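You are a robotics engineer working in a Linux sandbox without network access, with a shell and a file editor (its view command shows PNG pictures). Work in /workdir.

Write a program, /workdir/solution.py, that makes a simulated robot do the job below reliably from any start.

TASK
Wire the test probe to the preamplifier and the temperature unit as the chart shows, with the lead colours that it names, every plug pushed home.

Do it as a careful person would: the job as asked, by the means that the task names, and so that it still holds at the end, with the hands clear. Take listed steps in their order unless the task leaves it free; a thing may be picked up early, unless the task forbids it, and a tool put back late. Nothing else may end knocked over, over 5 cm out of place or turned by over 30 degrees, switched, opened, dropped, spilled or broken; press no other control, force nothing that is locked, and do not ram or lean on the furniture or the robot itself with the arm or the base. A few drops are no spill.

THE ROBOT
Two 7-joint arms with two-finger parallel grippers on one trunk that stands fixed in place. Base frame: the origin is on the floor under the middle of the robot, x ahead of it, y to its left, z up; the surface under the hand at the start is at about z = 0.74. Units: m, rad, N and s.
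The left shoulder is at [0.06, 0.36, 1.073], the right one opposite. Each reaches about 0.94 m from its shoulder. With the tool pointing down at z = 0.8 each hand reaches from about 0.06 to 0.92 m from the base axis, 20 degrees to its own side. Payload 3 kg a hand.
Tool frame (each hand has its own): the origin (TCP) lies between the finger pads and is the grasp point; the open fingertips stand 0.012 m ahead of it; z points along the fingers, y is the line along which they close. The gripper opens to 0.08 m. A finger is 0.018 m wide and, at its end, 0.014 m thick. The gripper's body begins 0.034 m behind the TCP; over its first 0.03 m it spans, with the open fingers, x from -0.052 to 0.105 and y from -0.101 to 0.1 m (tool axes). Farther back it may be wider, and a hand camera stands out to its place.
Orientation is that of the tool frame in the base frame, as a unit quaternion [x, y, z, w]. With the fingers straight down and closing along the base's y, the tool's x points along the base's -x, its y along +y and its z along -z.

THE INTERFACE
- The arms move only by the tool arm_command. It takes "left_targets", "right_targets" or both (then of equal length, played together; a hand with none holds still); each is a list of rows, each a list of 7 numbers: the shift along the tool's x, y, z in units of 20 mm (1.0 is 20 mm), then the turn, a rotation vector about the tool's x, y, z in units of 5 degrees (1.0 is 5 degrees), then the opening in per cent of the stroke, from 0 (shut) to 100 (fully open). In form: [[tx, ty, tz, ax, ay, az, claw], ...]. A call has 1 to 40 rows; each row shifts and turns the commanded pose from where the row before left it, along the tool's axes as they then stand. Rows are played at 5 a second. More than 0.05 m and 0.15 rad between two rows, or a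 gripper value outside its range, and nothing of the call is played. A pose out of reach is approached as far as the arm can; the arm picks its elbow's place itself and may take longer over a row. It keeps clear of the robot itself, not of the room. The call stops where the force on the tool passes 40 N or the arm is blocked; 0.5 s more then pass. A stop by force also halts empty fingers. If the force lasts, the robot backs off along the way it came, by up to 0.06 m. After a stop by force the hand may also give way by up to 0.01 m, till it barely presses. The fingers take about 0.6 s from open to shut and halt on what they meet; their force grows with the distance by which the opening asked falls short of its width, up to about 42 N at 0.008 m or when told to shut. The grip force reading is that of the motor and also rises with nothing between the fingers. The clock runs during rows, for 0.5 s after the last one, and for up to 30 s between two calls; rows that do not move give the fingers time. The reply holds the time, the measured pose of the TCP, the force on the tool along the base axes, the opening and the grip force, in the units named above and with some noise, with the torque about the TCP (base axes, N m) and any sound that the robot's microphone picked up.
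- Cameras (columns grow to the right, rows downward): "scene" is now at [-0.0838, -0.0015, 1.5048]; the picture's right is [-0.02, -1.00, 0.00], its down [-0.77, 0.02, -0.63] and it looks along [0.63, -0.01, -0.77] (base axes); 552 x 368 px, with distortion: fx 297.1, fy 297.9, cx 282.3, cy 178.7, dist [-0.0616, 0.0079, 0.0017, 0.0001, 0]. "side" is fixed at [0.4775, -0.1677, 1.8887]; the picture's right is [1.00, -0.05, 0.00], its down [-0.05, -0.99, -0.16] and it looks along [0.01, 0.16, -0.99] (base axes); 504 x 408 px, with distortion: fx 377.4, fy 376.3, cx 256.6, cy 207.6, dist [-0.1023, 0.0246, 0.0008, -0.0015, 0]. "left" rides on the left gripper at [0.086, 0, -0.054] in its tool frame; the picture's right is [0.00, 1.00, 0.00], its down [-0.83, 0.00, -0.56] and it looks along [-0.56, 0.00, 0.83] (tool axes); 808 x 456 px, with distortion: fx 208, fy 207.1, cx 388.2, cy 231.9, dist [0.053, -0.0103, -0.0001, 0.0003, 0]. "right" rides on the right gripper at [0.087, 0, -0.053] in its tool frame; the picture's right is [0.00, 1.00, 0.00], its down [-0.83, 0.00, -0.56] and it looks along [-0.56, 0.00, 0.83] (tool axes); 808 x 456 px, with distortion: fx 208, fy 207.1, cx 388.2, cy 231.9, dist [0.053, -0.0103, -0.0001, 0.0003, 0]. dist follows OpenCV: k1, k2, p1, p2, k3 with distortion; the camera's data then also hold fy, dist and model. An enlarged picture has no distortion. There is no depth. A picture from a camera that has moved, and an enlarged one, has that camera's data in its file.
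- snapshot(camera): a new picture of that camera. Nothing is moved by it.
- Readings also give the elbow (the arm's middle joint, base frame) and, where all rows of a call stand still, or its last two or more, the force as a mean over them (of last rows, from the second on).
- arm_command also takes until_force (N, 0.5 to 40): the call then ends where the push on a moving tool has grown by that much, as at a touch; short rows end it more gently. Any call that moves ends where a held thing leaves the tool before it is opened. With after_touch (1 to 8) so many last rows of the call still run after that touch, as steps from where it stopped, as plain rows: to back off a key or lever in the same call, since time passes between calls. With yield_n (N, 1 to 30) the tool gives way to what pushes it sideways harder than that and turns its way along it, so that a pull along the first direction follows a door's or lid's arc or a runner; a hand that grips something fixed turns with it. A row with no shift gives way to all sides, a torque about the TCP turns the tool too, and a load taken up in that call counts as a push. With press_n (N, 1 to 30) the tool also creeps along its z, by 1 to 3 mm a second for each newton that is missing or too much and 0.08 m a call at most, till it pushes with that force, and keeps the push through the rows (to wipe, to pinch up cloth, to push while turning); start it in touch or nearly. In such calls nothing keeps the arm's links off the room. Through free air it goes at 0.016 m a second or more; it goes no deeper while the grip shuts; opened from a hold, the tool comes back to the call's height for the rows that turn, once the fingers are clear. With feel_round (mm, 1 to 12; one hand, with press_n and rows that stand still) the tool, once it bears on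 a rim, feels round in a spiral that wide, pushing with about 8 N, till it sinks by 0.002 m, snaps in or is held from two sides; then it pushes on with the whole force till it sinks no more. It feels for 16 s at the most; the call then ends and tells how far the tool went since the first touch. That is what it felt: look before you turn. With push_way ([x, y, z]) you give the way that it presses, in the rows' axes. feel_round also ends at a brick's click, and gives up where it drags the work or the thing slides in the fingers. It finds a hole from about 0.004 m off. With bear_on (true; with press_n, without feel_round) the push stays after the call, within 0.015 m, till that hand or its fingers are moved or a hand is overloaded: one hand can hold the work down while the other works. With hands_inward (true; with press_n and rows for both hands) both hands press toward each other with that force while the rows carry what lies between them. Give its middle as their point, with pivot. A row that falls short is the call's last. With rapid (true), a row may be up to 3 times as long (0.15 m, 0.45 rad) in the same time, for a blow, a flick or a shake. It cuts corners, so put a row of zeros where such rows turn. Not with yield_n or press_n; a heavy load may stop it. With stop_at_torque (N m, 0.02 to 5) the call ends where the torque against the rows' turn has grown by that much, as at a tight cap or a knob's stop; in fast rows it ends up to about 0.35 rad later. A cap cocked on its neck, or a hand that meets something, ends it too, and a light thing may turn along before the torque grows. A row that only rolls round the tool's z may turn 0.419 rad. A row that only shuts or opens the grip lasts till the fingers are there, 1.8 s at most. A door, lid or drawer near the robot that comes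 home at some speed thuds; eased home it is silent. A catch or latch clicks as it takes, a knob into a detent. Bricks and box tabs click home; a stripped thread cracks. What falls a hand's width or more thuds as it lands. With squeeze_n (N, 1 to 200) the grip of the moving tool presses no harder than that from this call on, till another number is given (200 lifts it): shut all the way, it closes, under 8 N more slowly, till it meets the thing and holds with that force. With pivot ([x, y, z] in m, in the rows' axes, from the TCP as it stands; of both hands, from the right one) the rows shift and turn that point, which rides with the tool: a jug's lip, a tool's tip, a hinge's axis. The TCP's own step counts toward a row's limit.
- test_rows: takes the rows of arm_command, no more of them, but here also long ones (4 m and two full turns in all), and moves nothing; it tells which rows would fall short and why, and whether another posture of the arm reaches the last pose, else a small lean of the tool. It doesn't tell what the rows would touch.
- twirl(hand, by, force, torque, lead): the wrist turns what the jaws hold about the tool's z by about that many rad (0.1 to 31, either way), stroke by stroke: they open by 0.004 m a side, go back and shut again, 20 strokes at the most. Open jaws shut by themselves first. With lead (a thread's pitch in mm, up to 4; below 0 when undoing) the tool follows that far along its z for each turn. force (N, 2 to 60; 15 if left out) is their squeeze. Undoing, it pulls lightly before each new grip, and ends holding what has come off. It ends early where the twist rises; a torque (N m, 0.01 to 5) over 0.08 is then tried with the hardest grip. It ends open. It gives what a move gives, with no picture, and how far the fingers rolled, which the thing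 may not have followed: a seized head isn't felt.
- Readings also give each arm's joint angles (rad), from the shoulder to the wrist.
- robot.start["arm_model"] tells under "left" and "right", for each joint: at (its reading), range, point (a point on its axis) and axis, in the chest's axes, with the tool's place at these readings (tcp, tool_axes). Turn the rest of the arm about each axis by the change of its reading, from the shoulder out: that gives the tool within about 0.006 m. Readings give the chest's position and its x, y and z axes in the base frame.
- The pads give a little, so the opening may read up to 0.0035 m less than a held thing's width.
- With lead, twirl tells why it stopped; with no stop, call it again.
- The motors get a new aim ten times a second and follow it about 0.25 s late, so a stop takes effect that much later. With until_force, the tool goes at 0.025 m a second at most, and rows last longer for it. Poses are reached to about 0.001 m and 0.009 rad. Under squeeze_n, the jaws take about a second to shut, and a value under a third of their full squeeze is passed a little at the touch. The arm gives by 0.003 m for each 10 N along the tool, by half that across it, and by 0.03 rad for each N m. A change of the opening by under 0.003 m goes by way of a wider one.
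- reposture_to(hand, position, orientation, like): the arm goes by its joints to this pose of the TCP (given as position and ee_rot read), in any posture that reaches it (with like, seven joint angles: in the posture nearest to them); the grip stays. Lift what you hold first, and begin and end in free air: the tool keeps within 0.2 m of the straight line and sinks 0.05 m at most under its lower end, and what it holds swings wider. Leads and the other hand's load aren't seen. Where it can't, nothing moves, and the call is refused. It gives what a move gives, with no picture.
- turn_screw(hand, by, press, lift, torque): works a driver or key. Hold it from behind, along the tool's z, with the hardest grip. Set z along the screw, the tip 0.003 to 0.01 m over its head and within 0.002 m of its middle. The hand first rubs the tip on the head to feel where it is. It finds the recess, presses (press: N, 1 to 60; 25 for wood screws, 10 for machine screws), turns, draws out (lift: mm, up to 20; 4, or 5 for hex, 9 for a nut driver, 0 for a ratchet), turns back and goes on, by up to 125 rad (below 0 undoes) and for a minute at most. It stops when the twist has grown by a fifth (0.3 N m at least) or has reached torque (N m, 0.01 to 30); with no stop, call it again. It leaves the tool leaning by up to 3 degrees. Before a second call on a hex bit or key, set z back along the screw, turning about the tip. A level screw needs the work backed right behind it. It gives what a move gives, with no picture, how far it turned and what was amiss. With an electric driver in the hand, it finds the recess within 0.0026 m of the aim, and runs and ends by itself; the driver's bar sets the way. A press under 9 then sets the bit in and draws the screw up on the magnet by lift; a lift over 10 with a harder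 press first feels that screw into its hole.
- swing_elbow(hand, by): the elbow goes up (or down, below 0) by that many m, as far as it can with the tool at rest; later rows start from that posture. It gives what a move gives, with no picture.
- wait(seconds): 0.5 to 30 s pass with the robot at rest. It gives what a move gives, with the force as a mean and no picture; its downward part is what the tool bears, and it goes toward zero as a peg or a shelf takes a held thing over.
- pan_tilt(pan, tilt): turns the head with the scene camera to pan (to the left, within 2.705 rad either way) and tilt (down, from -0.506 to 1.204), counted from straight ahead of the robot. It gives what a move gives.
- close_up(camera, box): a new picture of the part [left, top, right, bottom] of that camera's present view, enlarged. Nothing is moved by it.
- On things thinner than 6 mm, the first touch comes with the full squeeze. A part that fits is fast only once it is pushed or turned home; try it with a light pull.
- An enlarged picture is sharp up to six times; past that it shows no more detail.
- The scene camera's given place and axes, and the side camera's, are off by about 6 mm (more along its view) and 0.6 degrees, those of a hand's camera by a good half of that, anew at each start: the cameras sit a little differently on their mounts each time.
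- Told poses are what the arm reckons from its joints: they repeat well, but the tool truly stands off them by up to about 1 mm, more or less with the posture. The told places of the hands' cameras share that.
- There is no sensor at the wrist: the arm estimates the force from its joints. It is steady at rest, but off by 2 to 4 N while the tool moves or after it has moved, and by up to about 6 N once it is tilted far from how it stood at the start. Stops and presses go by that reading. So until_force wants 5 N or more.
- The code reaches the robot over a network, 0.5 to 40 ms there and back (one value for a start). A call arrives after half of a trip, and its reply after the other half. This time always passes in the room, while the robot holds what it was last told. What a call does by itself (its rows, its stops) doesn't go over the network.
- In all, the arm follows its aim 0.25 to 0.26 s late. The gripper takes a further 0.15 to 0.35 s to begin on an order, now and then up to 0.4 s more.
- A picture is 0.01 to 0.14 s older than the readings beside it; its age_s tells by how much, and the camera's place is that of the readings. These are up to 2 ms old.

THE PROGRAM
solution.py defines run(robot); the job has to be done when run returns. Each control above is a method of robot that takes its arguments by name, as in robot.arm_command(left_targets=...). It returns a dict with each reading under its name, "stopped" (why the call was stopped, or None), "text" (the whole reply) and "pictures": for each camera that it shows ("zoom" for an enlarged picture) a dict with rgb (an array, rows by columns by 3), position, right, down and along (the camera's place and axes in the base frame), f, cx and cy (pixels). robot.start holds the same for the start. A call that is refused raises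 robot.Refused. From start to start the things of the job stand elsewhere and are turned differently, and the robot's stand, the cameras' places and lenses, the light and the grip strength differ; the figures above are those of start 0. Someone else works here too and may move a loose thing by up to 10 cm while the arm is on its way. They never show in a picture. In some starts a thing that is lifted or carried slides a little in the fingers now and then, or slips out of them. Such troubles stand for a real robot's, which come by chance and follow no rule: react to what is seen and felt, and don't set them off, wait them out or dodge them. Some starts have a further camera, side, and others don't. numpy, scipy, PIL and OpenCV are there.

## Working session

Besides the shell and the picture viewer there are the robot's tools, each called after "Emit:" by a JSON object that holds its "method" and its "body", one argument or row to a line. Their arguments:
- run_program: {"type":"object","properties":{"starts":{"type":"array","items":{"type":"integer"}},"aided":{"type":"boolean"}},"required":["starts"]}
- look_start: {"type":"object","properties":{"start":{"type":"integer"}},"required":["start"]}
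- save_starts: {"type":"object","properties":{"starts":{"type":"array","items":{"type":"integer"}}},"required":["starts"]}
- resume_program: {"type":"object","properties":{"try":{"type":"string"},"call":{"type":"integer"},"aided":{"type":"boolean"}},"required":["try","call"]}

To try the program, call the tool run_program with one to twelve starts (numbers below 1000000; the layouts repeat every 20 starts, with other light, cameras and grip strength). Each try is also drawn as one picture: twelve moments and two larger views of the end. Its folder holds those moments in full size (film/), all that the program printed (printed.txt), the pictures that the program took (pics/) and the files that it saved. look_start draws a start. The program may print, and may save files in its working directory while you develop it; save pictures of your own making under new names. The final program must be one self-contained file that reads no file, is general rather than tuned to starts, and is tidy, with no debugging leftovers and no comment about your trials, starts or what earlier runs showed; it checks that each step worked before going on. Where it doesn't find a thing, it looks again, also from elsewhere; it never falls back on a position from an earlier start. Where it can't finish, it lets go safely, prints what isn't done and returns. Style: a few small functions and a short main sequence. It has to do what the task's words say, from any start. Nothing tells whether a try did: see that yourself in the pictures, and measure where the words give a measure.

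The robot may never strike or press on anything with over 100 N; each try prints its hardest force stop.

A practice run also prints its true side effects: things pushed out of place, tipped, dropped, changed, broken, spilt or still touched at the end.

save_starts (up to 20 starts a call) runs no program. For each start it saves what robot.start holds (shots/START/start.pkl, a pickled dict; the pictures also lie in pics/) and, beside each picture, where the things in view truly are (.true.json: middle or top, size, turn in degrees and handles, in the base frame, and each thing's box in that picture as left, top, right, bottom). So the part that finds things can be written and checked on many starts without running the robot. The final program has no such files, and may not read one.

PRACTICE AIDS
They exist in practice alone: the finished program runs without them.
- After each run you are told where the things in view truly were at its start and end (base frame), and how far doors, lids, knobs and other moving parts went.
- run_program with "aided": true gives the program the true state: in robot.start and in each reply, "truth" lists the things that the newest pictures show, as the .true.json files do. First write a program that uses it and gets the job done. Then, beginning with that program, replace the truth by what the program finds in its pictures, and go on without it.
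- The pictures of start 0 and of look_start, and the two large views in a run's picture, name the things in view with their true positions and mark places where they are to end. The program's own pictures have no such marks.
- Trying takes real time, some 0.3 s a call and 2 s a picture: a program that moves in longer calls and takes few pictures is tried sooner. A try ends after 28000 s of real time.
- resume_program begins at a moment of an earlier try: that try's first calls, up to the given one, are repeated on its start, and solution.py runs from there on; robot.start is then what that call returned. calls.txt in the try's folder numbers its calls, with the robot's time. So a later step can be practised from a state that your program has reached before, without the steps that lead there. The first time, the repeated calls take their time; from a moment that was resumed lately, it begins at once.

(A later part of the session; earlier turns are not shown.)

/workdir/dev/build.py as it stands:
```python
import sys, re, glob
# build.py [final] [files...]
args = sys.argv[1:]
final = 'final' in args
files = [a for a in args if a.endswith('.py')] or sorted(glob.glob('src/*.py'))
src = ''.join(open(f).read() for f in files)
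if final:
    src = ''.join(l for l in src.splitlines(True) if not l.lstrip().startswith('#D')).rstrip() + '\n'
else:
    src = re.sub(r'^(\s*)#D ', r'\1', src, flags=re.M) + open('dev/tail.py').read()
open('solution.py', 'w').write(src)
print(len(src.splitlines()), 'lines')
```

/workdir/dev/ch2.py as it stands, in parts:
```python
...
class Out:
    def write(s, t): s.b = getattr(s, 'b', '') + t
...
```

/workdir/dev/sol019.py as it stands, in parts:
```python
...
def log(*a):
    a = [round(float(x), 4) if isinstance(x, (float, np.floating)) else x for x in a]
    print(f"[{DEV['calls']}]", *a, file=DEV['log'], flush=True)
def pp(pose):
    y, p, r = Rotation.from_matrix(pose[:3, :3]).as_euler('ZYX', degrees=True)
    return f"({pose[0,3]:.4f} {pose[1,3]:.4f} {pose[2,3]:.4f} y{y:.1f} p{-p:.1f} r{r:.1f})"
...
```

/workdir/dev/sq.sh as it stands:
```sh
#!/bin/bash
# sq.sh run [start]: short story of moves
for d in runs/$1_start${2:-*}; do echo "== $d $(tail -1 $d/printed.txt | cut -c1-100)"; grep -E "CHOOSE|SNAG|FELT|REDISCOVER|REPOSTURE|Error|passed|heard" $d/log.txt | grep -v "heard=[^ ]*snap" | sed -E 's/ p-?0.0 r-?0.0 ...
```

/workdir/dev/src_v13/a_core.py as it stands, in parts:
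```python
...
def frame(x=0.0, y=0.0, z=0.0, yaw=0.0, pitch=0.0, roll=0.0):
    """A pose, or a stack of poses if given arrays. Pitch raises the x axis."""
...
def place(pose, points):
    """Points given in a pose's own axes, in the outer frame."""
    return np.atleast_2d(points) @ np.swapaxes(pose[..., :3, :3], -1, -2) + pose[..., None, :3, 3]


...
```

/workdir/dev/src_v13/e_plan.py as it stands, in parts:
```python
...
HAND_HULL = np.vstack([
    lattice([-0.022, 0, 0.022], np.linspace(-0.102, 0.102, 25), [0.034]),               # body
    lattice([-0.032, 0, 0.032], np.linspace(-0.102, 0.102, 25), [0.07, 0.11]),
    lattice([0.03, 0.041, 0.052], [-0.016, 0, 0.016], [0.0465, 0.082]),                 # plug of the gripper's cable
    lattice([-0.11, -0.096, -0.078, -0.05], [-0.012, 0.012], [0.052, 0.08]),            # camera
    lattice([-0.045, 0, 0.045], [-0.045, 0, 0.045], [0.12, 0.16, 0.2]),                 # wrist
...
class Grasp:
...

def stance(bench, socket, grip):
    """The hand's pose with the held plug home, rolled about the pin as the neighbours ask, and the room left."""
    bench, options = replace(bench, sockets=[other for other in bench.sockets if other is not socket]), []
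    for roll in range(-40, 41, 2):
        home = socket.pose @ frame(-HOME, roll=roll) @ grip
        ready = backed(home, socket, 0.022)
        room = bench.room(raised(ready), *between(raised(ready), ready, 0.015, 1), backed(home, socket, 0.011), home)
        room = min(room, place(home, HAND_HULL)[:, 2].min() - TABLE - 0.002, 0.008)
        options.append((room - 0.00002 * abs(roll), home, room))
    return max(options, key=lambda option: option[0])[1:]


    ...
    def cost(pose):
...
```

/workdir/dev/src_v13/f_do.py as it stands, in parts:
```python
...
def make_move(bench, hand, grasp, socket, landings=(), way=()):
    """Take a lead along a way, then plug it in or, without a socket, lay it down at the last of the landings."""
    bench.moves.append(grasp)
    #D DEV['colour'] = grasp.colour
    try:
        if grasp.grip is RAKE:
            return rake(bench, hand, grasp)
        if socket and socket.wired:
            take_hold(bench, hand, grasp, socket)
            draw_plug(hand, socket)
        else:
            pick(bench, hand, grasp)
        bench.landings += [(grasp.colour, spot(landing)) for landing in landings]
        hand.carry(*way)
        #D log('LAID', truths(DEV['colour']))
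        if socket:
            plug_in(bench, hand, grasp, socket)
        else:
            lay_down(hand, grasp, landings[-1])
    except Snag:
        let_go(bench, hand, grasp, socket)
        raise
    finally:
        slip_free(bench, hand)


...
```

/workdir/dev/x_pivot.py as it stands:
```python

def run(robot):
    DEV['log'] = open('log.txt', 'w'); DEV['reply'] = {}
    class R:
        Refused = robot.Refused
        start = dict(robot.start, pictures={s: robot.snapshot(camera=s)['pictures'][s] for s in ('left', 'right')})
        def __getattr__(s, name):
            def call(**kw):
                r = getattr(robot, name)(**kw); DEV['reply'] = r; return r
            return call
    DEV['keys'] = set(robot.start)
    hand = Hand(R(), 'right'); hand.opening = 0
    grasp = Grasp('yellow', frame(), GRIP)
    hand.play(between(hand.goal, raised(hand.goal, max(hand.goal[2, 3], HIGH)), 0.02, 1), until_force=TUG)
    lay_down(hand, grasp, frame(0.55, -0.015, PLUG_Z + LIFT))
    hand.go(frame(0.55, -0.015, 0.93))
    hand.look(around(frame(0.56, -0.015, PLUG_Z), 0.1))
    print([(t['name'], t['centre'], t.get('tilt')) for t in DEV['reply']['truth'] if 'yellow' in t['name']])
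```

View /workdir/runs/062_start206/film.png

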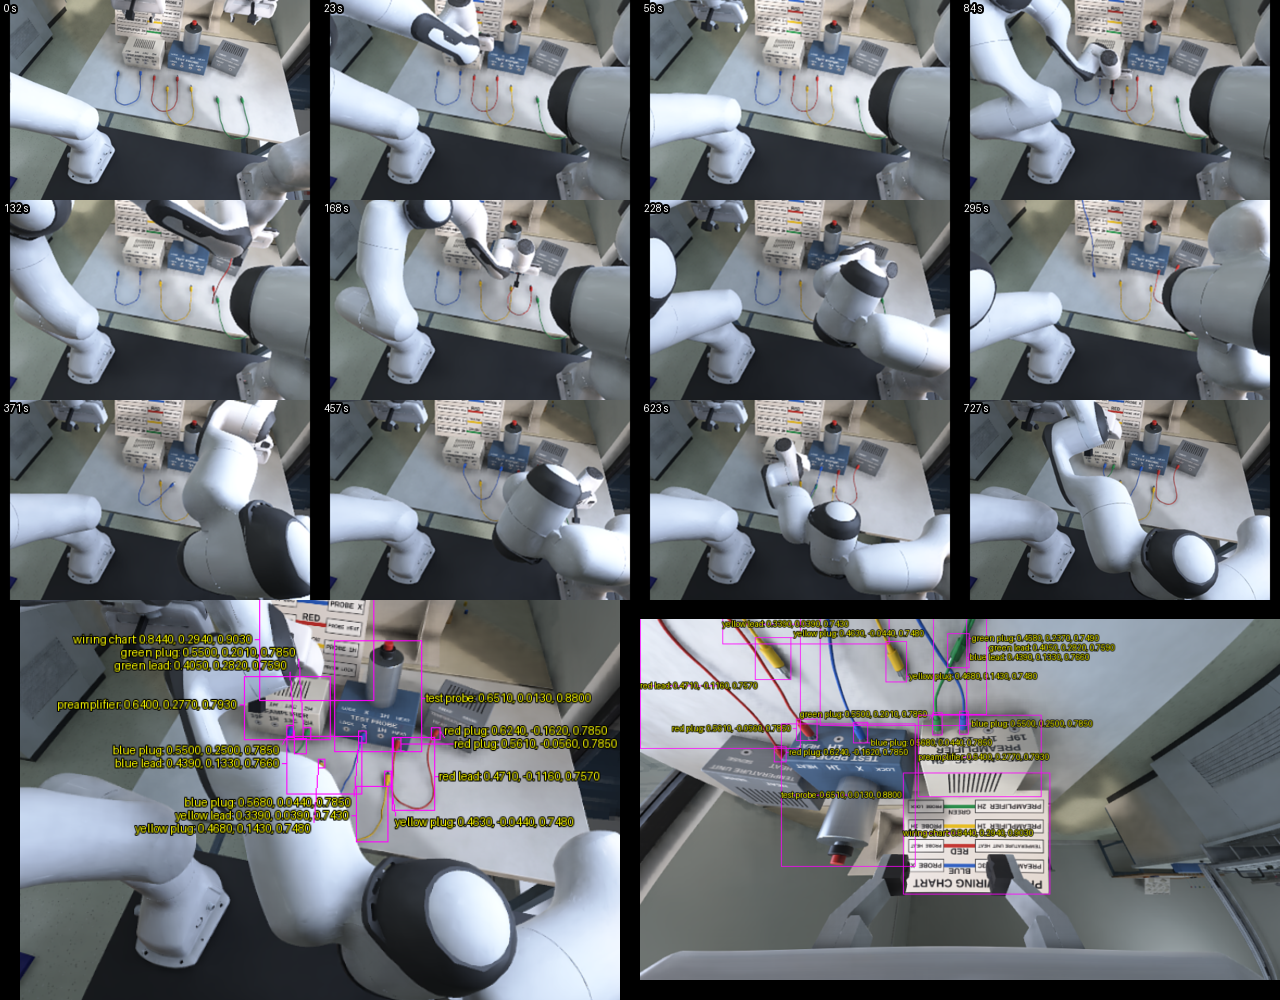

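```bash
cd /workdir && for f in runs/051_start86 runs/059_start124 runs/059_start151; do echo == $f; grep -B4 -A2 "other arm" $f/log.txt | cut -c1-260 | head -30; done; echo; grep -A22 "^\[533\] CHOOSE" runs/059_start126/log.txt | cut -c1-200; cat dev/rp.py | head -40
```

```text
== runs/051_start86
[65] PLACE yellow (0.3950 0.2594 0.7480 y0.0 p-0.0 r0.0) 1.0278
[66] NOREACH right 10 (0.4806 -0.2346 0.7556 y34.7 p23.0 r0.0) [('right hand would fall short', 'row 5, 6, 7, 8, 9, 10 (row 5: the arm is stretched; short by 0.009 m and 0.0 rad; another posture of the arm reaches the last pose)')] [[0.48, -0.23, 1.27], [0.49,
[67] PLACE yellow (0.3950 0.2594 0.7480 y0.0 p-0.0 r0.0) 1.0278
[68] NOREACH right 10 (0.4817 -0.2342 0.7556 y-10.3 p23.0 r0.0) [('right hand would fall short', 'row 5, 6, 7, 8, 9, 10 (row 5: the arm is stretched; short by 0.009 m and 0.0 rad; another posture of the arm reaches the last pose)')] [[0.48, -0.23, 1.27], [0.49
[69] NOREACH left 2 (0.4817 -0.2342 0.7556 y-10.3 p23.0 r0.0) [('left hand would fall short', 'row 1, 2 (row 1: the arm would meet the other arm; short by 0.052 m and 0.035 rad; another posture of the arm reaches the last pose)')] []
[70] PLACE yellow (0.3950 0.2594 0.7480 y0.0 p-0.0 r0.0) 1.0278
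[71] NOREACH right 10 (0.4817 -0.2342 0.7556 y49.7 p23.0 r-0.0) [('right hand would fall short', 'row 5, 6, 7, 8, 9, 10 (row 5: the arm is stretched; short by 0.008 m and 0.0 rad; another posture of the arm reaches the last pose)')] [[0.48, -0.23, 1.27], [0.49
[72] NOREACH left 2 (0.4806 -0.2346 0.7556 y4.7 p23.0 r0.0) [('left hand would fall short', 'row 1, 2 (row 1: the arm would meet the other arm; short by 0.078 m and 0.052 rad; another posture of the arm reaches the last pose)')] []
[73] NOREACH left 2 (0.4817 -0.2342 0.7556 y-10.3 p23.0 r0.0) [('left hand would fall short', 'row 1, 2 (row 1: the arm would meet the other arm; short by 0.052 m and 0.035 rad; another posture of the arm reaches the last pose)')] []
[74] NOREACH left 2 (0.4806 -0.2346 0.7556 y4.7 p23.0 r0.0) [('left hand would fall short', 'row 1, 2 (row 1: the arm would meet the other arm; short by 0.078 m and 0.052 rad; another posture of the arm reaches the last pose)')] []
[75] NOREACH left 2 (0.4794 -0.2350 0.7556 y19.7 p23.0 r-0.0) [('left hand would fall short', 'row 1, 2 (row 1: the arm would meet the other arm; short by 0.094 m and 0.07 rad; another posture of the arm reaches the last pose)')] []
[76] NOREACH left 2 (0.4794 -0.2350 0.7556 y19.7 p23.0 r-0.0) [('left hand would fall short', 'row 1, 2 (row 1: the arm would meet the other arm; short by 0.094 m and 0.07 rad; another posture of the arm reaches the last pose)')] []
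[77] NOREACH left 2 (0.4806 -0.2346 0.7556 y34.7 p23.0 r0.0) [('left hand would fall short', 'row 1, 2 (row 1: the arm would meet the other arm; short by 0.104 m and 0.122 rad; another posture of the arm reaches the last pose)')] []
[78] NOREACH left 2 (0.4806 -0.2346 0.7556 y34.7 p23.0 r0.0) [('left hand would fall short', 'row 1, 2 (row 1: the arm would meet the other arm; short by 0.104 m and 0.122 rad; another posture of the arm reaches the last pose)')] []
[79] PLACE yellow (0.3950 0.0344 0.7480 y0.0 p-0.0 r0.0) 1.352
[80] NOREACH right 10 (0.4794 -0.2350 0.7556 y19.7 p23.0 r-0.0) [('right hand would fall short', 'row 9 (row 9: the arm would meet the other arm; short by 0.008 m and 0.0 rad; another posture of the arm reaches the last pose)')] [[0.48, -0.23, 1.27], [0.49, 0.
[81] PLACE yellow (0.4950 -0.2356 0.7480 y0.0 p-0.0 r0.0) 0.8701
[81] PLACE yellow (0.4150 -0.0106 0.7480 y0.0 p-0.0 r0.0) 1.256
== runs/059_start124
[232]    t=381.3 l (0.3782 0.0013 0.7558 y-47.6 p22.9 r0.3) err=[-0.6 -0.1  0.2] F=[ 2.   1.1 -2.3] w=0.0238 q=[-1.6, -0.6, 2.7, 2.3, 2.2, 0.2, -1.8]  
[233]    t=382.8 l (0.3782 0.0018 0.7555 y-47.4 p23.3 r-0.2) err=[-0.6  0.4 -0.1] F=[ 2.4  0.5 -2.7] w=0.0146 q=[-1.6, -0.6, 2.7, 2.3, 2.2, 0.2, -1.8]  
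[234]    t=388.0 l (0.3779 0.0015 0.8717 y-47.4 p23.3 r-0.1) err=[-0.9  0.1 -0.3] F=[ 3.1  0.  -1.7] w=0.0146 q=[-1.3, -0.3, 2.3, 2.5, 1.4, 0.1, -1.1]  
[234] LAID 
[235]    t=394.4 l (0.4931 -0.0526 0.8998 y-5.6 p23.0 r-0.2) err=[-16.3   7.1  -3.3] F=[ 3.4  1.  -3.4] w=0.0149 q=[-1.3, -0.6, 2.1, 2.2, 0.7, 0.4, 0.3]  left hand out of reach, approached as far as the arm can=row 7 (row 7: the arm would meet the other arm; s
[236]    t=395.1 l (0.4930 -0.0525 0.8997 y-5.6 p23.0 r-0.2) err=[-0.1  0.1 -0.1] F=[ 3.3  1.1 -3.1] w=0.0149 q=[-1.3, -0.6, 2.1, 2.2, 0.7, 0.4, 0.3]  
[236] PLACE blue (0.4015 0.0470 0.7480 y0.0 p-0.0 r0.0) 0.8363
== runs/059_start151
[178]    t=290.5 l (0.5555 -0.1821 0.7583 y-4.5 p28.2 r-0.1) err=[ 0.4  0.1 -1.4] F=[-0.2  0.4  1.3] w=0.0241 q=[-1.7, -1.1, 2.5, 1.6, 0.5, 0.3, 0.7]  
[179]    t=291.6 l (0.5556 -0.1822 0.7565 y-4.5 p28.2 r-0.1) err=[ 0.5 -0.  -0.7] F=[-0.4  0.7 -0.6] w=0.0241 q=[-1.7, -1.1, 2.5, 1.6, 0.5, 0.3, 0.7]  
[180]    t=293.1 l (0.5556 -0.1822 0.7565 y-4.5 p28.2 r-0.1) err=[ 0.5 -0.  -0.7] F=[-0.3  0.5 -0.9] w=0.0146 q=[-1.7, -1.1, 2.5, 1.6, 0.5, 0.3, 0.7]  
[181]    t=298.2 l (0.5554 -0.1823 0.8707 y-4.5 p28.2 r-0.1) err=[ 0.3 -0.1 -1.3] F=[ 0.6 -1.8 -0.6] w=0.0146 q=[-1.6, -0.9, 2.4, 1.7, 0.4, 0.4, 0.7]  
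[182]    t=311.0 l (0.5563 -0.1822 1.1500 y-1.4 p28.2 r-0.1) err=[  -1.7    0.8 -120. ] F=[-3.1  1.  -2.3] w=0.0146 q=[-1.9, -0.4, 2.8, 1.5, -0.3, 1.0, 1.0]  left hand out of reach, approached as far as the arm can=row 8 (row 8: the arm would meet the other ar
[183]    t=311.7 l (0.5563 -0.1822 1.1498 y-1.4 p28.2 r0.0) err=[ 0.   0.  -0.2] F=[-2.6  0.8 -1.1] w=0.0146 q=[-1.9, -0.4, 2.8, 1.5, -0.3, 1.0, 1.0]  
[183] PLACE green (0.5377 -0.0614 0.7480 y0.0 p-0.0 r0.0) 1.5047

[533] CHOOSE -5.7146 right LONG green (0.4222 0.2768 0.7480 y0.6 p-0.0 r0.0) skew 15 clutter 0.0 (0.5864 0.0919 0.7856 y-4.1 p-0.0 r0.0)
[535]    t=907.9 r (0.4094 0.2772 1.0602 y15.3 p27.7 r0.2) err=[-0.   0.6  0.2] F=[0.4 0.5 2.2] w=0.0498 q=[-1.0, -1.3, 1.5, 1.6, 1.2, 1.2, 0.3]  
[536]    t=910.7 r (0.4096 0.2769 0.8713 y15.5 p28.0 r0.0) err=[ 0.2  0.3 -0.7] F=[1.1 0.3 4.2] w=0.0498 q=[-1.1, -1.1, 2.1, 1.7, 0.9, 0.6, 0.5]  
[537] CLUTTER 0.0
[537] cand green (0.4210 0.2780 0.7480 y0.9 p-0.0 r0.0) 0.4446
[538]    t=914.4 r (0.4081 0.2777 0.7987 y16.0 p28.0 r0.0) err=[-0.1 -0.1 -1.3] F=[0.9 1.  3.7] w=0.0498 q=[-1.2, -1.2, 2.2, 1.6, 0.9, 0.5, 0.5]  
[539] MEASURE (0.4211 0.2781 0.7479 y1.6 p-2.9 r0.0) 0.4404 clutter 0.0 no truth
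[539] FLAT (0.4210 0.2781 0.7480 y1.1 p-0.0 r0.0) 0.4332 no truth
[539] TAIL [np.float32(0.62682533), np.float32(0.5860981)]
[540]    t=916.2 r (0.4080 0.2780 0.7749 y16.0 p28.0 r-0.1) err=[-0.2  0.1 -0.9] F=[-1.1  0.3  3.7] w=0.0288 q=[-1.2, -1.3, 2.2, 1.6, 0.9, 0.5, 0.5]  
[541]    t=917.0 r (0.4078 0.2780 0.7765 y16.0 p28.0 r0.0) err=[-0.6  0.2 -0.2] F=[-2.  -0.5  3. ] w=0.0288 q=[-1.2, -1.3, 2.2, 1.6, 0.9, 0.5, 0.5]  
[542]    t=918.5 r (0.4077 0.2781 0.7586 y16.0 p28.0 r0.0) err=[-0.7  0.3 -0.4] F=[-0.9  1.8  3. ] w=0.0288 q=[-1.2, -1.3, 2.2, 1.6, 1.0, 0.5, 0.5]  
[543]    t=919.6 r (0.4076 0.2783 0.7556 y16.0 p27.9 r0.1) err=[-0.8  0.5 -0.6] F=[-0.4  1.2  3.3] w=0.0288 q=[-1.2, -1.3, 2.2, 1.6, 1.0, 0.5, 0.5]  
[544]    t=921.2 r (0.4076 0.2784 0.7556 y16.0 p27.9 r0.1) err=[-0.8  0.6 -0.6] F=[-0.3  1.   3. ] w=0.0147 q=[-1.2, -1.3, 2.2, 1.6, 1.0, 0.5, 0.5]  
[545]    t=926.3 r (0.4080 0.2779 0.8713 y16.0 p27.9 r0.1) err=[-0.4  0.1 -0.7] F=[-0.3  1.4  3.2] w=0.0146 q=[-1.1, -1.1, 2.1, 1.7, 0.9, 0.6, 0.4]  
[545] LAID 
[546]    t=935.2 r (0.5106 0.0976 0.9034 y-4.0 p23.1 r-0.1) err=[-1.   0.3 -0.2] F=[1.  0.9 2.6] w=0.0146 q=[-1.2, -1.0, 2.0, 2.0, 0.9, 0.7, 0.4]  
[547] align 19 17 17 rms 0.0006 (0.5808 0.0175 0.7852 y-3.8 p-0.0 r0.0)
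[548]    t=937.6 r (0.5339 0.0947 0.8721 y-11.0 p27.2 r15.4) err=[-0.8  0.9  0.1] F=[-0.3 -0.2  1.4] w=0.0146 q=[-1.4, -0.9, 2.2, 2.0, 1.2, 0.3, 0.2]  
[549]    t=941.1 r (0.5330 0.0938 0.7997 y-11.1 p27.0 r16.0) err=[-1.7 -0.  -1. ] F=[0.9 1.1 2.1] w=0.0146 q=[-1.5, -1.0, 2.4, 1.9, 1.4, 0.2, -0.0]  
[550]    t=942.6 r (0.5338 0.0933 0.7924 y-11.2 p27.0 r15.9) err=[-0.9 -0.5 -0.3] F=[ 0.2 -0.4  3.3] w=0.0146 q=[-1.5, -1.0, 2.4, 1.9, 1.5, 0.2, -0.0]  
[551] SIGHT (-0.0000 0.0000 0.0017 y0.0 p2.0 r0.0) 1.3956 true in hand no truth
[551] STANCE (0.5566 0.0927 0.7914 y-11.1 p27.1 r15.8) 0.0033
import sys, pickle, os, glob, json, cv2, numpy as np
sys.path.insert(0, '/workdir')
def records(path):
    f = open(path + '/rec.pkl', 'rb')
    while True:
        try: yield pickle.load(f)
        except EOFError: return
def dec(r):
    return dict(r, pictures={c: dict(p, rgb=cv2.imdecode(p['rgb'], 1)) for c, p in r['pictures'].items()})
class End(BaseException): pass
class Replay:
    replay = True
    class Refused(Exception): pass
    def __init__(s, path, S, until=10**9):
        s.rec = list(records(path)); s.start = dec(s.rec[0][2]); s.i = 0; s.S = S; s.until = until
    def __getattr__(s, name):
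        def call(**kw):
            s.i += 1
            if s.i >= min(len(s.rec), s.until + 1) or s.rec[s.i][0] != name: raise End(f'at {s.i}: {name} vs {s.rec[s.i][0] if s.i < len(s.rec) else None}')
            s.S.DEV['calls'] = s.i
            r = dec(s.rec[s.i][2])
            if 'truth' in r: s.S.DEV['truth'] = r['truth']
            s.S.DEV['reply'] = r; s.S.DEV['text'] = r.get('text', '')
            return r
        return call
def replay(path, until=10**9, out=None):
    import solution as S
    os.makedirs('/workdir/v/rp', exist_ok=True)
    S.DEV.update(log=out or sys.stdout, dir='/workdir/v/rp')
    try: S.run(Replay(path, S, until))
    except End as e: print('END', e, file=S.DEV['log'])
if __name__ == '__main__':
    for f in glob.glob('/workdir/v/rp/*'): os.remove(f)
    replay(sys.argv[1], int(sys.argv[2]) if len(sys.argv) > 2 else 10**9)
```

```bash
cd /workdir && grep -n "0.42, 0.43\|0.185\|hand.reaches\|best = min(frame\|except Snag as snag" src/*.py; sed -n '/^def choose/,$p' src/e_plan.py; sed -n '/^def wire/,/^def prepare/p' src/f_do.py; tail -c 200 src/d_plugs.py | cat -A | tail -4; sed -n '/^    backs = np/,/^def draw_out/p' src/e_plan.py; python3 dev/zs.py 060_start207 4 400 313,377,390,398,433,447,462,494,548,589,603,647,661,679,692,705,763,768,776,797,818,842,906,937,997,1010,1063,1094
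```

```text
src/b_boxes.py:125:        pose = frame(0.42, 0.43 * hand.outward, 1.1)
src/e_plan.py:259:        total += 40 * max(-hand.outward * pose[1, 3] - 0.185, 0)                # the other hand is parked there
src/e_plan.py:271:    best = min(frame(*places.T), key=cost)
src/e_plan.py:295:        if cost == np.inf or not hand.reaches(*approach):
src/e_plan.py:308:        if hand.reaches(*approach, raised(grasp.pose), *way, *end):
src/f_do.py:336:        except Snag as snag:
src/f_do.py:358:    except Snag as snag:
def choose(bench, plugs, pieces):
    """The cheapest move that an arm can reach, as (hand, grasp, socket, where plugs are to land, way to draw out)."""
    shuts = {colour: shut_in_by(bench, colour) for colour in HUES}
    turns = {colour: priority(bench, colour, plugs, shuts) for colour in HUES}
    #D if any(shuts.values()): log('SHUTS', shuts)
    options = [option for option in (*wirings(bench, plugs), *shifts(bench, plugs, pieces), *restarts(bench))
               if option[0] < np.inf]
    options += rakes(bench, pieces, {grasp.colour for _, _, grasp, _ in options})
    for cost, hand, grasp, socket in sorted(options, key=lambda option: option[0] + turns[option[2].colour])[:60]:
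        approach = raised(grasp.pose, OVERHEAD), grasp.pose
        if cost == np.inf or not hand.reaches(*approach):
            continue
        if grasp.grip is RAKE:
            #D log('CHOOSE', cost, hand.side, 'RAKE', grasp.colour, pp(grasp.part), 'room', bench.room(grasp.pose), 'clutter', grasp.clutter(bench.view_of(grasp.part)))
            return hand, grasp, None
        goals = sorted(bench.open_sockets(grasp.colour), key=lambda goal: -hand.outward * goal.pose[1, 3])
        first = socket or goals[0]
        rest = None if socket else free_place(bench, hand, grasp, spot(first.pose), *bench.anchors(grasp.colour))
        end = ([before(socket.pose), stance(bench, socket, grasp.grip)[0]] if socket
               else [raised(grasp.laying(rest)), grasp.laying(rest)])
        landings = [free_place(bench, hand, grasp, spot(goal.pose), spot(end[-1]))
                    for goal in goals if goal is not first]
        way = [station for landing in landings for station in draw_out_way(grasp, landing, spot(end[-1]))]
        if hand.reaches(*approach, raised(grasp.pose), *way, *end):
            #D log('CHOOSE', cost + turns[grasp.colour], hand.side, f'cable{grasp.slack:.3f}' if grasp.slack else 'RESTART' if socket.wired else 'LONG' if grasp.grip is LONG_GRIP else 'plug', grasp.colour, pp(grasp.part), 'skew', grasp.skew, 'clutter', grasp.clutter(bench.view_of(grasp.part)), socket and pp(socket.pose))
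            return hand, grasp, socket, landings if socket else [*landings, rest], way
    raise Snag("no lead can be taken")

def wire(bench):
    """Make moves until every plug is in and is seen to be home."""
    for _ in range(60):
        try:
            if not all(socket.wired for socket in bench.sockets):
                make_room(bench)
                make_move(bench, *choose(bench, *survey(bench)))
            elif inspect(bench):
                #D print('wired', _, 'moves', bench.snags, 'snags')
                return
        except Snag as snag:
            #D log('SNAG', snag)
            bench.snags += 1
    loose = [colour for colour in HUES if bench.open_sockets(colour)]
    raise Snag("these leads are not wired: " + ", ".join(loose) if loose else "not every plug was seen home")


def prepare(hands):
        if contrast.max() < 0.15:$
            return$
        pose = steps[np.argmax(contrast)] @ frame(-0.01)$
        yield slack, pose$
    backs = np.arange(0.07, min(0.171, 0.22 - grasp.slack), 0.02)
    places = lattice(bench.front - backs, np.arange(min(ends), max(ends), 0.015), [PLUG_Z])
    best = min(frame(*places.T), key=cost)
    #D log('PLACE', grasp.colour, pp(best), cost(best))
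    return best


def draw_out_way(grasp, landing, end):
```

View /workdir/v/m.jpg

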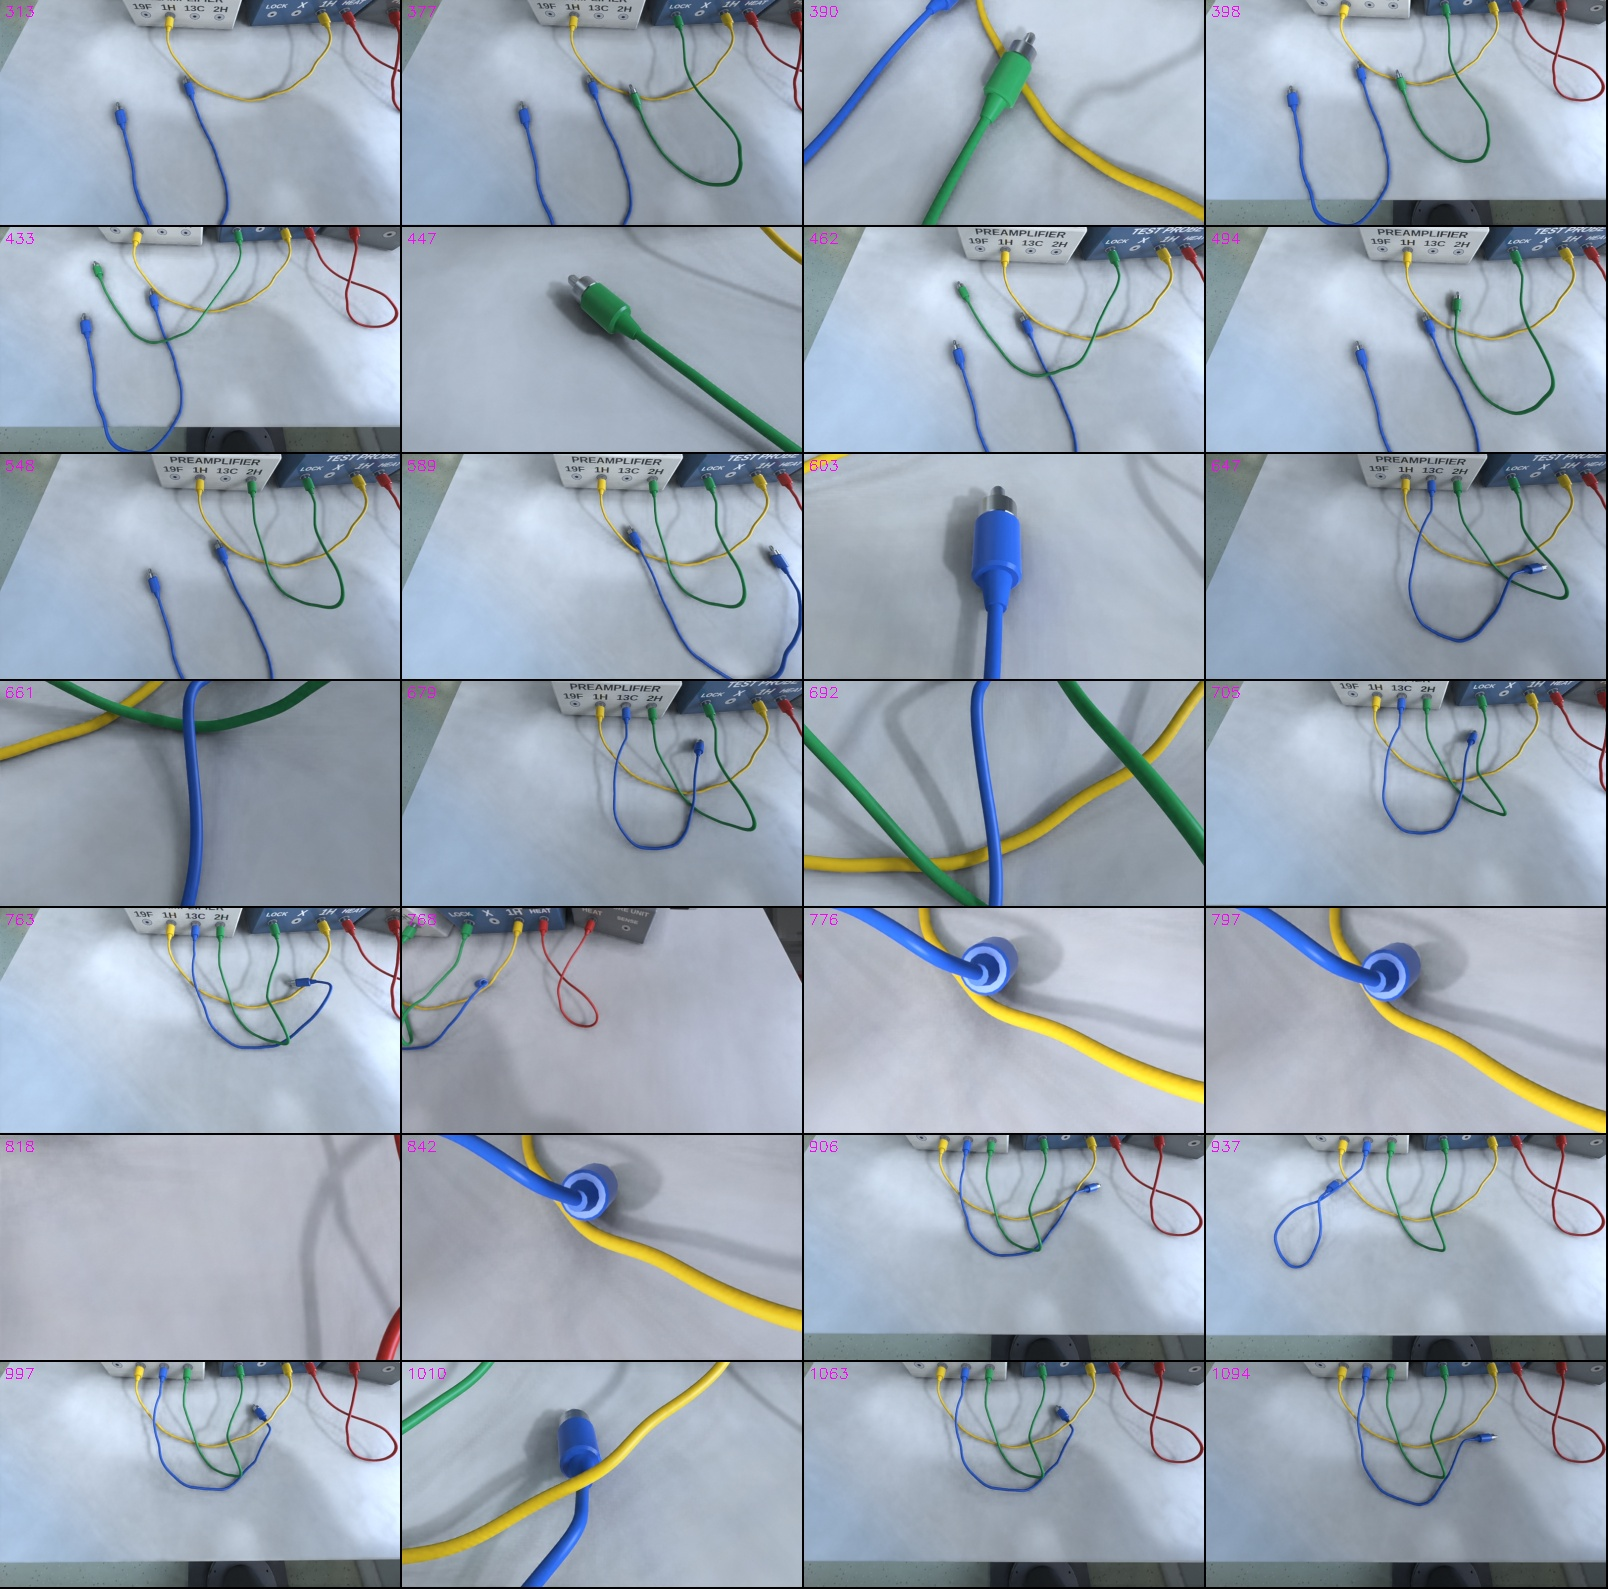

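```bash
cd /workdir && python3 - <<'EOF'
from dev.sub import sub
sub('src/a_core.py', [
 ('TUG = 9  ', 'PARKED = 0.42, 0.43, 1.1                  # where an idle hand waits: ahead, to its own side, and up\nTUG = 9  ')])
sub('src/b_boxes.py', [
 ('pose = frame(0.42, 0.43 * hand.outward, 1.1)', 'pose = frame(*np.multiply(PARKED, [1, hand.outward, 1]))')])
sub('src/e_plan.py', [
 ('''def stance(bench, socket, grip):''',
  '''def can_go(hand, *stations):
    """Whether an arm reaches the stations, with its hand clear of the other one, which is parked."""
    _, y, z = place(np.array(stations), HAND_HULL).T
    near = (-hand.outward * y > PARKED[1] - 0.125) & (z > PARKED[2] - 0.04)
    #D if near.any(): log('NEAR', hand.side, pp(stations[1]), len(stations))
    return not near.any() and hand.reaches(*stations)


def stance(bench, socket, grip):'''),
 ('not hand.reaches(*approach):', 'not can_go(hand, *approach):'),
 ('if hand.reaches(*approach, raised', 'if can_go(hand, *approach, raised'),
 ('''    best = min(frame(*places.T), key=cost)
    #D log('PLACE', grasp.colour, pp(best), cost(best))
    return best
''', '''    #D best = min(frame(*places.T), key=cost); log('PLACE', grasp.colour, pp(best), cost(best)); return best
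    return min(frame(*places.T), key=cost)
''')])
sub('src/f_do.py', [
 ('''        except Snag as snag:
            #D log('SNAG', snag)
''', '''        except Snag:
            #D log('SNAG', __import__('sys').exc_info()[1])
''')])
open('src/d_plugs.py','a').write('\n')
EOF
head -3 src/e_plan.py; python3 dev/build.py final && python3 dev/lint.py; diff dev/sol060.py solution.py; python3 - <<'EOF'
import sys; sys.path.insert(0,'/workdir')
import numpy as np, solution as S
class H:
    outward=-1
    def reaches(s,*a): return True
for z in (0.87,0.903,1.06,1.27):
    print(z,[ (yaw,pitch,round(max(y for y in np.arange(0,0.5,0.005) if S.can_go(H(),S.frame(0.45,y,z,yaw,pitch))),3)) for pitch in (0,28) for yaw in (-60,-30,0,30,60)])
EOF
```

```text
# ---------------------------------------------------------------- planning

1344 lines
max len 120
['        print("Not done:", snag)']
32a33
> PARKED = 0.42, 0.43, 1.1                  # where an idle hand waits: ahead, to its own side, and up
416c417
<         pose = frame(0.42, 0.43 * hand.outward, 1.1)
---
>         pose = frame(*np.multiply(PARKED, [1, hand.outward, 1]))
689a691
> 
795a798,804
> def can_go(hand, *stations):
>     """Whether an arm reaches the stations, with its hand clear of the other one, which is parked."""
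>     _, y, z = place(np.array(stations), HAND_HULL).T
>     near = (-hand.outward * y > PARKED[1] - 0.125) & (z > PARKED[2] - 0.04)
>     return not near.any() and hand.reaches(*stations)
> 
> 
958,959c967
<     best = min(frame(*places.T), key=cost)
<     return best
---
>     return min(frame(*places.T), key=cost)
980c988
<         if cost == np.inf or not hand.reaches(*approach):
---
>         if cost == np.inf or not can_go(hand, *approach):
992c1000
<         if hand.reaches(*approach, raised(grasp.pose), *way, *end):
---
>         if can_go(hand, *approach, raised(grasp.pose), *way, *end):
1311c1319
<         except Snag as snag:
---
>         except Snag:
0.87 [(-60, 0, np.float64(0.24)), (-30, 0, np.float64(0.24)), (0, 0, np.float64(0.26)), (30, 0, np.float64(0.24)), (60, 0, np.float64(0.24)), (-60, 28, np.float64(0.235)), (-30, 28, np.float64(0.235)), (0, 28, np.float64(0.26)), (30, 28, np.float64(0.29)), (60, 28, np.float64(0.325))]
0.903 [(-60, 0, np.float64(0.24)), (-30, 0, np.float64(0.24)), (0, 0, np.float64(0.26)), (30, 0, np.float64(0.24)), (60, 0, np.float64(0.24)), (-60, 28, np.float64(0.2)), (-30, 28, np.float64(0.215)), (0, 28, np.float64(0.26)), (30, 28, np.float64(0.28)), (60, 28, np.float64(0.31))]
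1.06 [(-60, 0, np.float64(0.2)), (-30, 0, np.float64(0.2)), (0, 0, np.float64(0.2)), (30, 0, np.float64(0.2)), (60, 0, np.float64(0.225)), (-60, 28, np.float64(0.165)), (-30, 28, np.float64(0.175)), (0, 28, np.float64(0.2)), (30, 28, np.float64(0.21)), (60, 28, np.float64(0.25))]
1.27 [(-60, 0, np.float64(0.2)), (-30, 0, np.float64(0.2)), (0, 0, np.float64(0.2)), (30, 0, np.float64(0.2)), (60, 0, np.float64(0.225)), (-60, 28, np.float64(0.165)), (-30, 28, np.float64(0.175)), (0, 28, np.float64(0.2)), (30, 28, np.float64(0.21)), (60, 28, np.float64(0.25))]
```

```bash
cd /workdir && cat dev/mkx.sh; python3 - <<'EOF'
import re,glob
src=''.join(open(f).read() for f in sorted(glob.glob('src/*.py')))
print(len(src))
EOF
python3 dev/build.py src/*.py dev/x_state.py && tail -5 solution.py | cut -c1-100
```

```text
python3 dev/build.py >/dev/null; cat dev/x_pivot.py | sed 's/^\(\s*\)#D /\1/' >> solution.py; echo "LIFT = $1" >> solution.py
66934
1474 lines
    return f"T{np.round(spot(e) * 1000, 1)} y{heading(e):.0f} tilt{t.get('tilt')}"
def keep(name, view, extra=None):
    _pickle.dump((cv2.imencode('.png', view.rgb.clip(0, 255).astype(np.uint8))[1], view.pose, view.l
def truths(colour):
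    return ' '.join(f"({t['centre'][0]:.3f} {t['centre'][1]:.3f} {t['centre'][2]:.3f} y{(t['yaw']+27
```

Emit:
{"method": "resume_program", "body": {
  "try": "060_start206",
  "call": 417,
  "aided": true
}}

```text
start 206: the program ran to its end; ended at 1553 s after 550 calls; force stops 1, the hardest at 40 N; side effects: none; picture: runs/063_start206/film.png
truly, at the start (base frame, m): blue lead middle [0.379, 0.308, 0.743]; blue plug middle [0.49, 0.402, 0.748], turned -77.0 degrees; blue plug middle [0.52, 0.274, 0.748], turned -77.0 degrees; red lead middle [0.382, 0.103, 0.743]; red plug middle [0.501, 0.187, 0.748], turned -82.0 degrees; red plug middle [0.52, 0.056, 0.748], turned -82.0 degrees; yellow lead middle [0.324, 0.011, 0.744]; yellow plug middle [0.439, 0.099, 0.748], turned -78.0 degrees; yellow plug middle [0.464, -0.029, 0.748], turned -79.0 degrees; green lead middle [0.306, -0.263, 0.743]; green plug middle [0.42, -0.174, 0.748], turned -79.0 degrees; green plug middle [0.446, -0.303, 0.748], turned -79.0 degrees; temperature unit middle [0.698, -0.225, 0.793], turned -109.0 degrees; test probe middle [0.651, 0.013, 0.88], turned -94.0 degrees; preamplifier middle [0.639, 0.277, 0.793], turned -89.0 degrees; wiring chart middle [0.844, 0.294, 0.903], turned -91.0 degrees
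truly, at the end (base frame, m): blue lead middle [0.447, 0.134, 0.762]; blue plug middle [0.582, 0.055, 0.785], turned 81.0 degrees; blue plug middle [0.55, 0.25, 0.785], turned -89.0 degrees; red lead middle [0.472, -0.105, 0.757]; red plug middle [0.564, -0.043, 0.785], turned -100.0 degrees; red plug middle [0.624, -0.162, 0.785], turned -109.0 degrees; yellow lead middle [0.449, 0.156, 0.769]; yellow plug middle [0.549, 0.3, 0.785], turned -89.0 degrees; yellow plug middle [0.573, 0.006, 0.785], turned -100.0 degrees; green lead middle [0.469, 0.187, 0.76]; green plug middle [0.589, 0.105, 0.785], turned 77.0 degrees; green plug middle [0.551, 0.2, 0.785], turned -88.0 degrees; preamplifier middle [0.64, 0.277, 0.793], turned -89.0 degrees
wired 9 moves 4 snags
```

```bash
cd /workdir && W=170 dev/sq.sh 063 | grep -v REPO; grep -n "NEAR\|passed its limit" runs/063_start206/log.txt | cut -c1-330; grep "align" runs/063_start206/log.txt | cut -c1-110
```

```text
== runs/063_start206 wired 9 moves 4 snags
[64] CHOOSE -7.638 left cable0.065 green (0.404 0.270 0.742 y-40.5) None
[79] SNAG the lead is caught
[93] CHOOSE -5.869 left cable0.085 green (0.380 0.277 y-39.8) None
[107] SNAG the lead is caught
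[121] CHOOSE -4.630 left LONG green (0.455 0.246 y-4.3) skew 30 clutter 0.055 (0.581 0.093)
[173] SNAG the fingers did not close on a plug in the socket
[191] CHOOSE -3.568 left RESTART green (0.551 0.200) (0.566 0.200 0.785 y1.0)
[199]    t=973.7 l (0.518 0.199 0.793 y1.2 p22.8 r-0.1) w=0.014  heard=pop
[248] CHOOSE -7.481 left LONG green (0.399 0.052 y-30.1) (0.592 0.098)
[281]    t=1125.2 l (0.567 0.100 0.794 y-13.8 p26.5 r16.9) w=0.014 stopped in row 3 (left hand): the force on the tool passed its limit at 40 N (the readings 
[294] SNAG the fingers did not close on a plug in the socket
[308] CHOOSE 0.431 left RESTART green (0.551 0.200) (0.566 0.200 0.785 y1.0)
[316]    t=1169.5 l (0.520 0.200 0.791 y0.7 p23.1 r-0.0) w=0.014  heard=pop
[366] CHOOSE -6.565 left LONG green (0.430 0.032 y-16.7) (0.597 0.102)
[436] CHOOSE 0.413 left plug yellow (0.467 0.147 y15.6) (0.564 0.300)
[493] CHOOSE -8.894 left plug yellow (0.401 0.045 y-54.6) skew 15 (0.584 0.006)
37:[62] NEAR right (0.4495 0.2433 0.7558 y-1.5 p28.0 r0.0) 2
38:[62] NEAR right (0.4485 0.2439 0.7558 y-16.5 p28.0 r0.0) 2
39:[62] NEAR right (0.4474 0.2445 0.7558 y-31.5 p28.0 r0.0) 2
40:[62] NEAR right (0.4485 0.2439 0.7558 y-46.5 p28.0 r0.0) 2
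72:[91] NEAR right (0.4413 0.2445 0.7558 y-12.8 p28.0 r-0.0) 2
73:[91] NEAR right (0.4425 0.2442 0.7558 y2.2 p28.0 r-0.0) 2
74:[91] NEAR right (0.4425 0.2442 0.7558 y-27.8 p28.0 r-0.0) 2
75:[91] NEAR right (0.4436 0.2439 0.7558 y-42.8 p28.0 r-0.0) 2
76:[91] NEAR right (0.4436 0.2439 0.7558 y17.2 p28.0 r0.0) 2
105:[119] NEAR right (0.4415 0.2477 0.7558 y-4.3 p28.0 r0.0) 2
106:[119] NEAR right (0.4427 0.2476 0.7558 y-19.3 p28.0 r0.0) 2
107:[119] NEAR right (0.4439 0.2475 0.7558 y-34.3 p28.0 r-0.0) 2
108:[119] NEAR right (0.4427 0.2476 0.7558 y10.7 p28.0 r-0.0) 2
109:[119] NEAR right (0.4439 0.2475 0.7558 y25.7 p28.0 r0.0) 2
328:[281]    t=1125.2 l (0.5670 0.1009 0.7942 y-13.8 p26.5 r16.9) err=[0. 0. 0.] F=[-3.7 -1.9  1.5] w=0.0148 q=[-1.8, -0.8, 2.4, 2.3, 0.2, 0.0, 0.5] stopped in row 3 (left hand): the force on the tool passed its limit at 40 N (the readings 
[135] align 19 14 14 rms 0.0017 (0.5769 0.0205 0.7854 y-3.8 p-0.0 r0.0)
[166] align 19 18 17 rms 0.6127 (0.5833 0.0241 0.7850 y-7.4 p-0.0 r0.0)
[194] align 19 17 17 rms 0.0577 (0.5644 0.2758 0.7856 y0.8 p-0.0 r0.0)
[207] align 19 16 16 rms 0.0002 (0.5648 0.2759 0.7851 y1.0 p-0.0 r0.0)
[262] align 19 14 14 rms 0.092 (0.5835 0.0249 0.7853 y-7.2 p-0.0 r0.0)
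[287] align 19 18 17 rms 0.5916 (0.5861 0.0285 0.7851 y-9.0 p-0.0 r0.0)
[311] align 19 18 18 rms 0.0503 (0.5648 0.2763 0.7851 y1.0 p-0.0 r0.0)
[324] align 19 16 16 rms 0.0894 (0.5647 0.2759 0.7851 y1.0 p-0.0 r0.0)
[380] align 19 14 14 rms 0.0918 (0.5872 0.0289 0.7850 y-9.0 p-0.0 r0.0)
[410] align 19 16 16 rms 0.0002 (0.5884 0.0309 0.7849 y-10.0 p-0.0 r0.0)
[455] align 19 16 16 rms 0.001 (0.5654 0.2759 0.7853 y1.2 p-0.0 r0.0)
[507] align 19 16 15 rms 0.5921 (0.5871 0.0283 0.7853 y-10.0 p-0.0 r0.0)
[538] align 19 18 18 rms 0.0508 (0.5653 0.2755 0.7853 y1.1 p-0.0 r0.0)
[543] align 19 17 17 rms 0.0817 (0.5876 0.0287 0.7855 y-10.0 p-0.0 r0.0)
[548] align 13 13 13 rms 0.0015 (0.6272 -0.2006 0.7853 y-19.1 p-0.0 r0.0)
```

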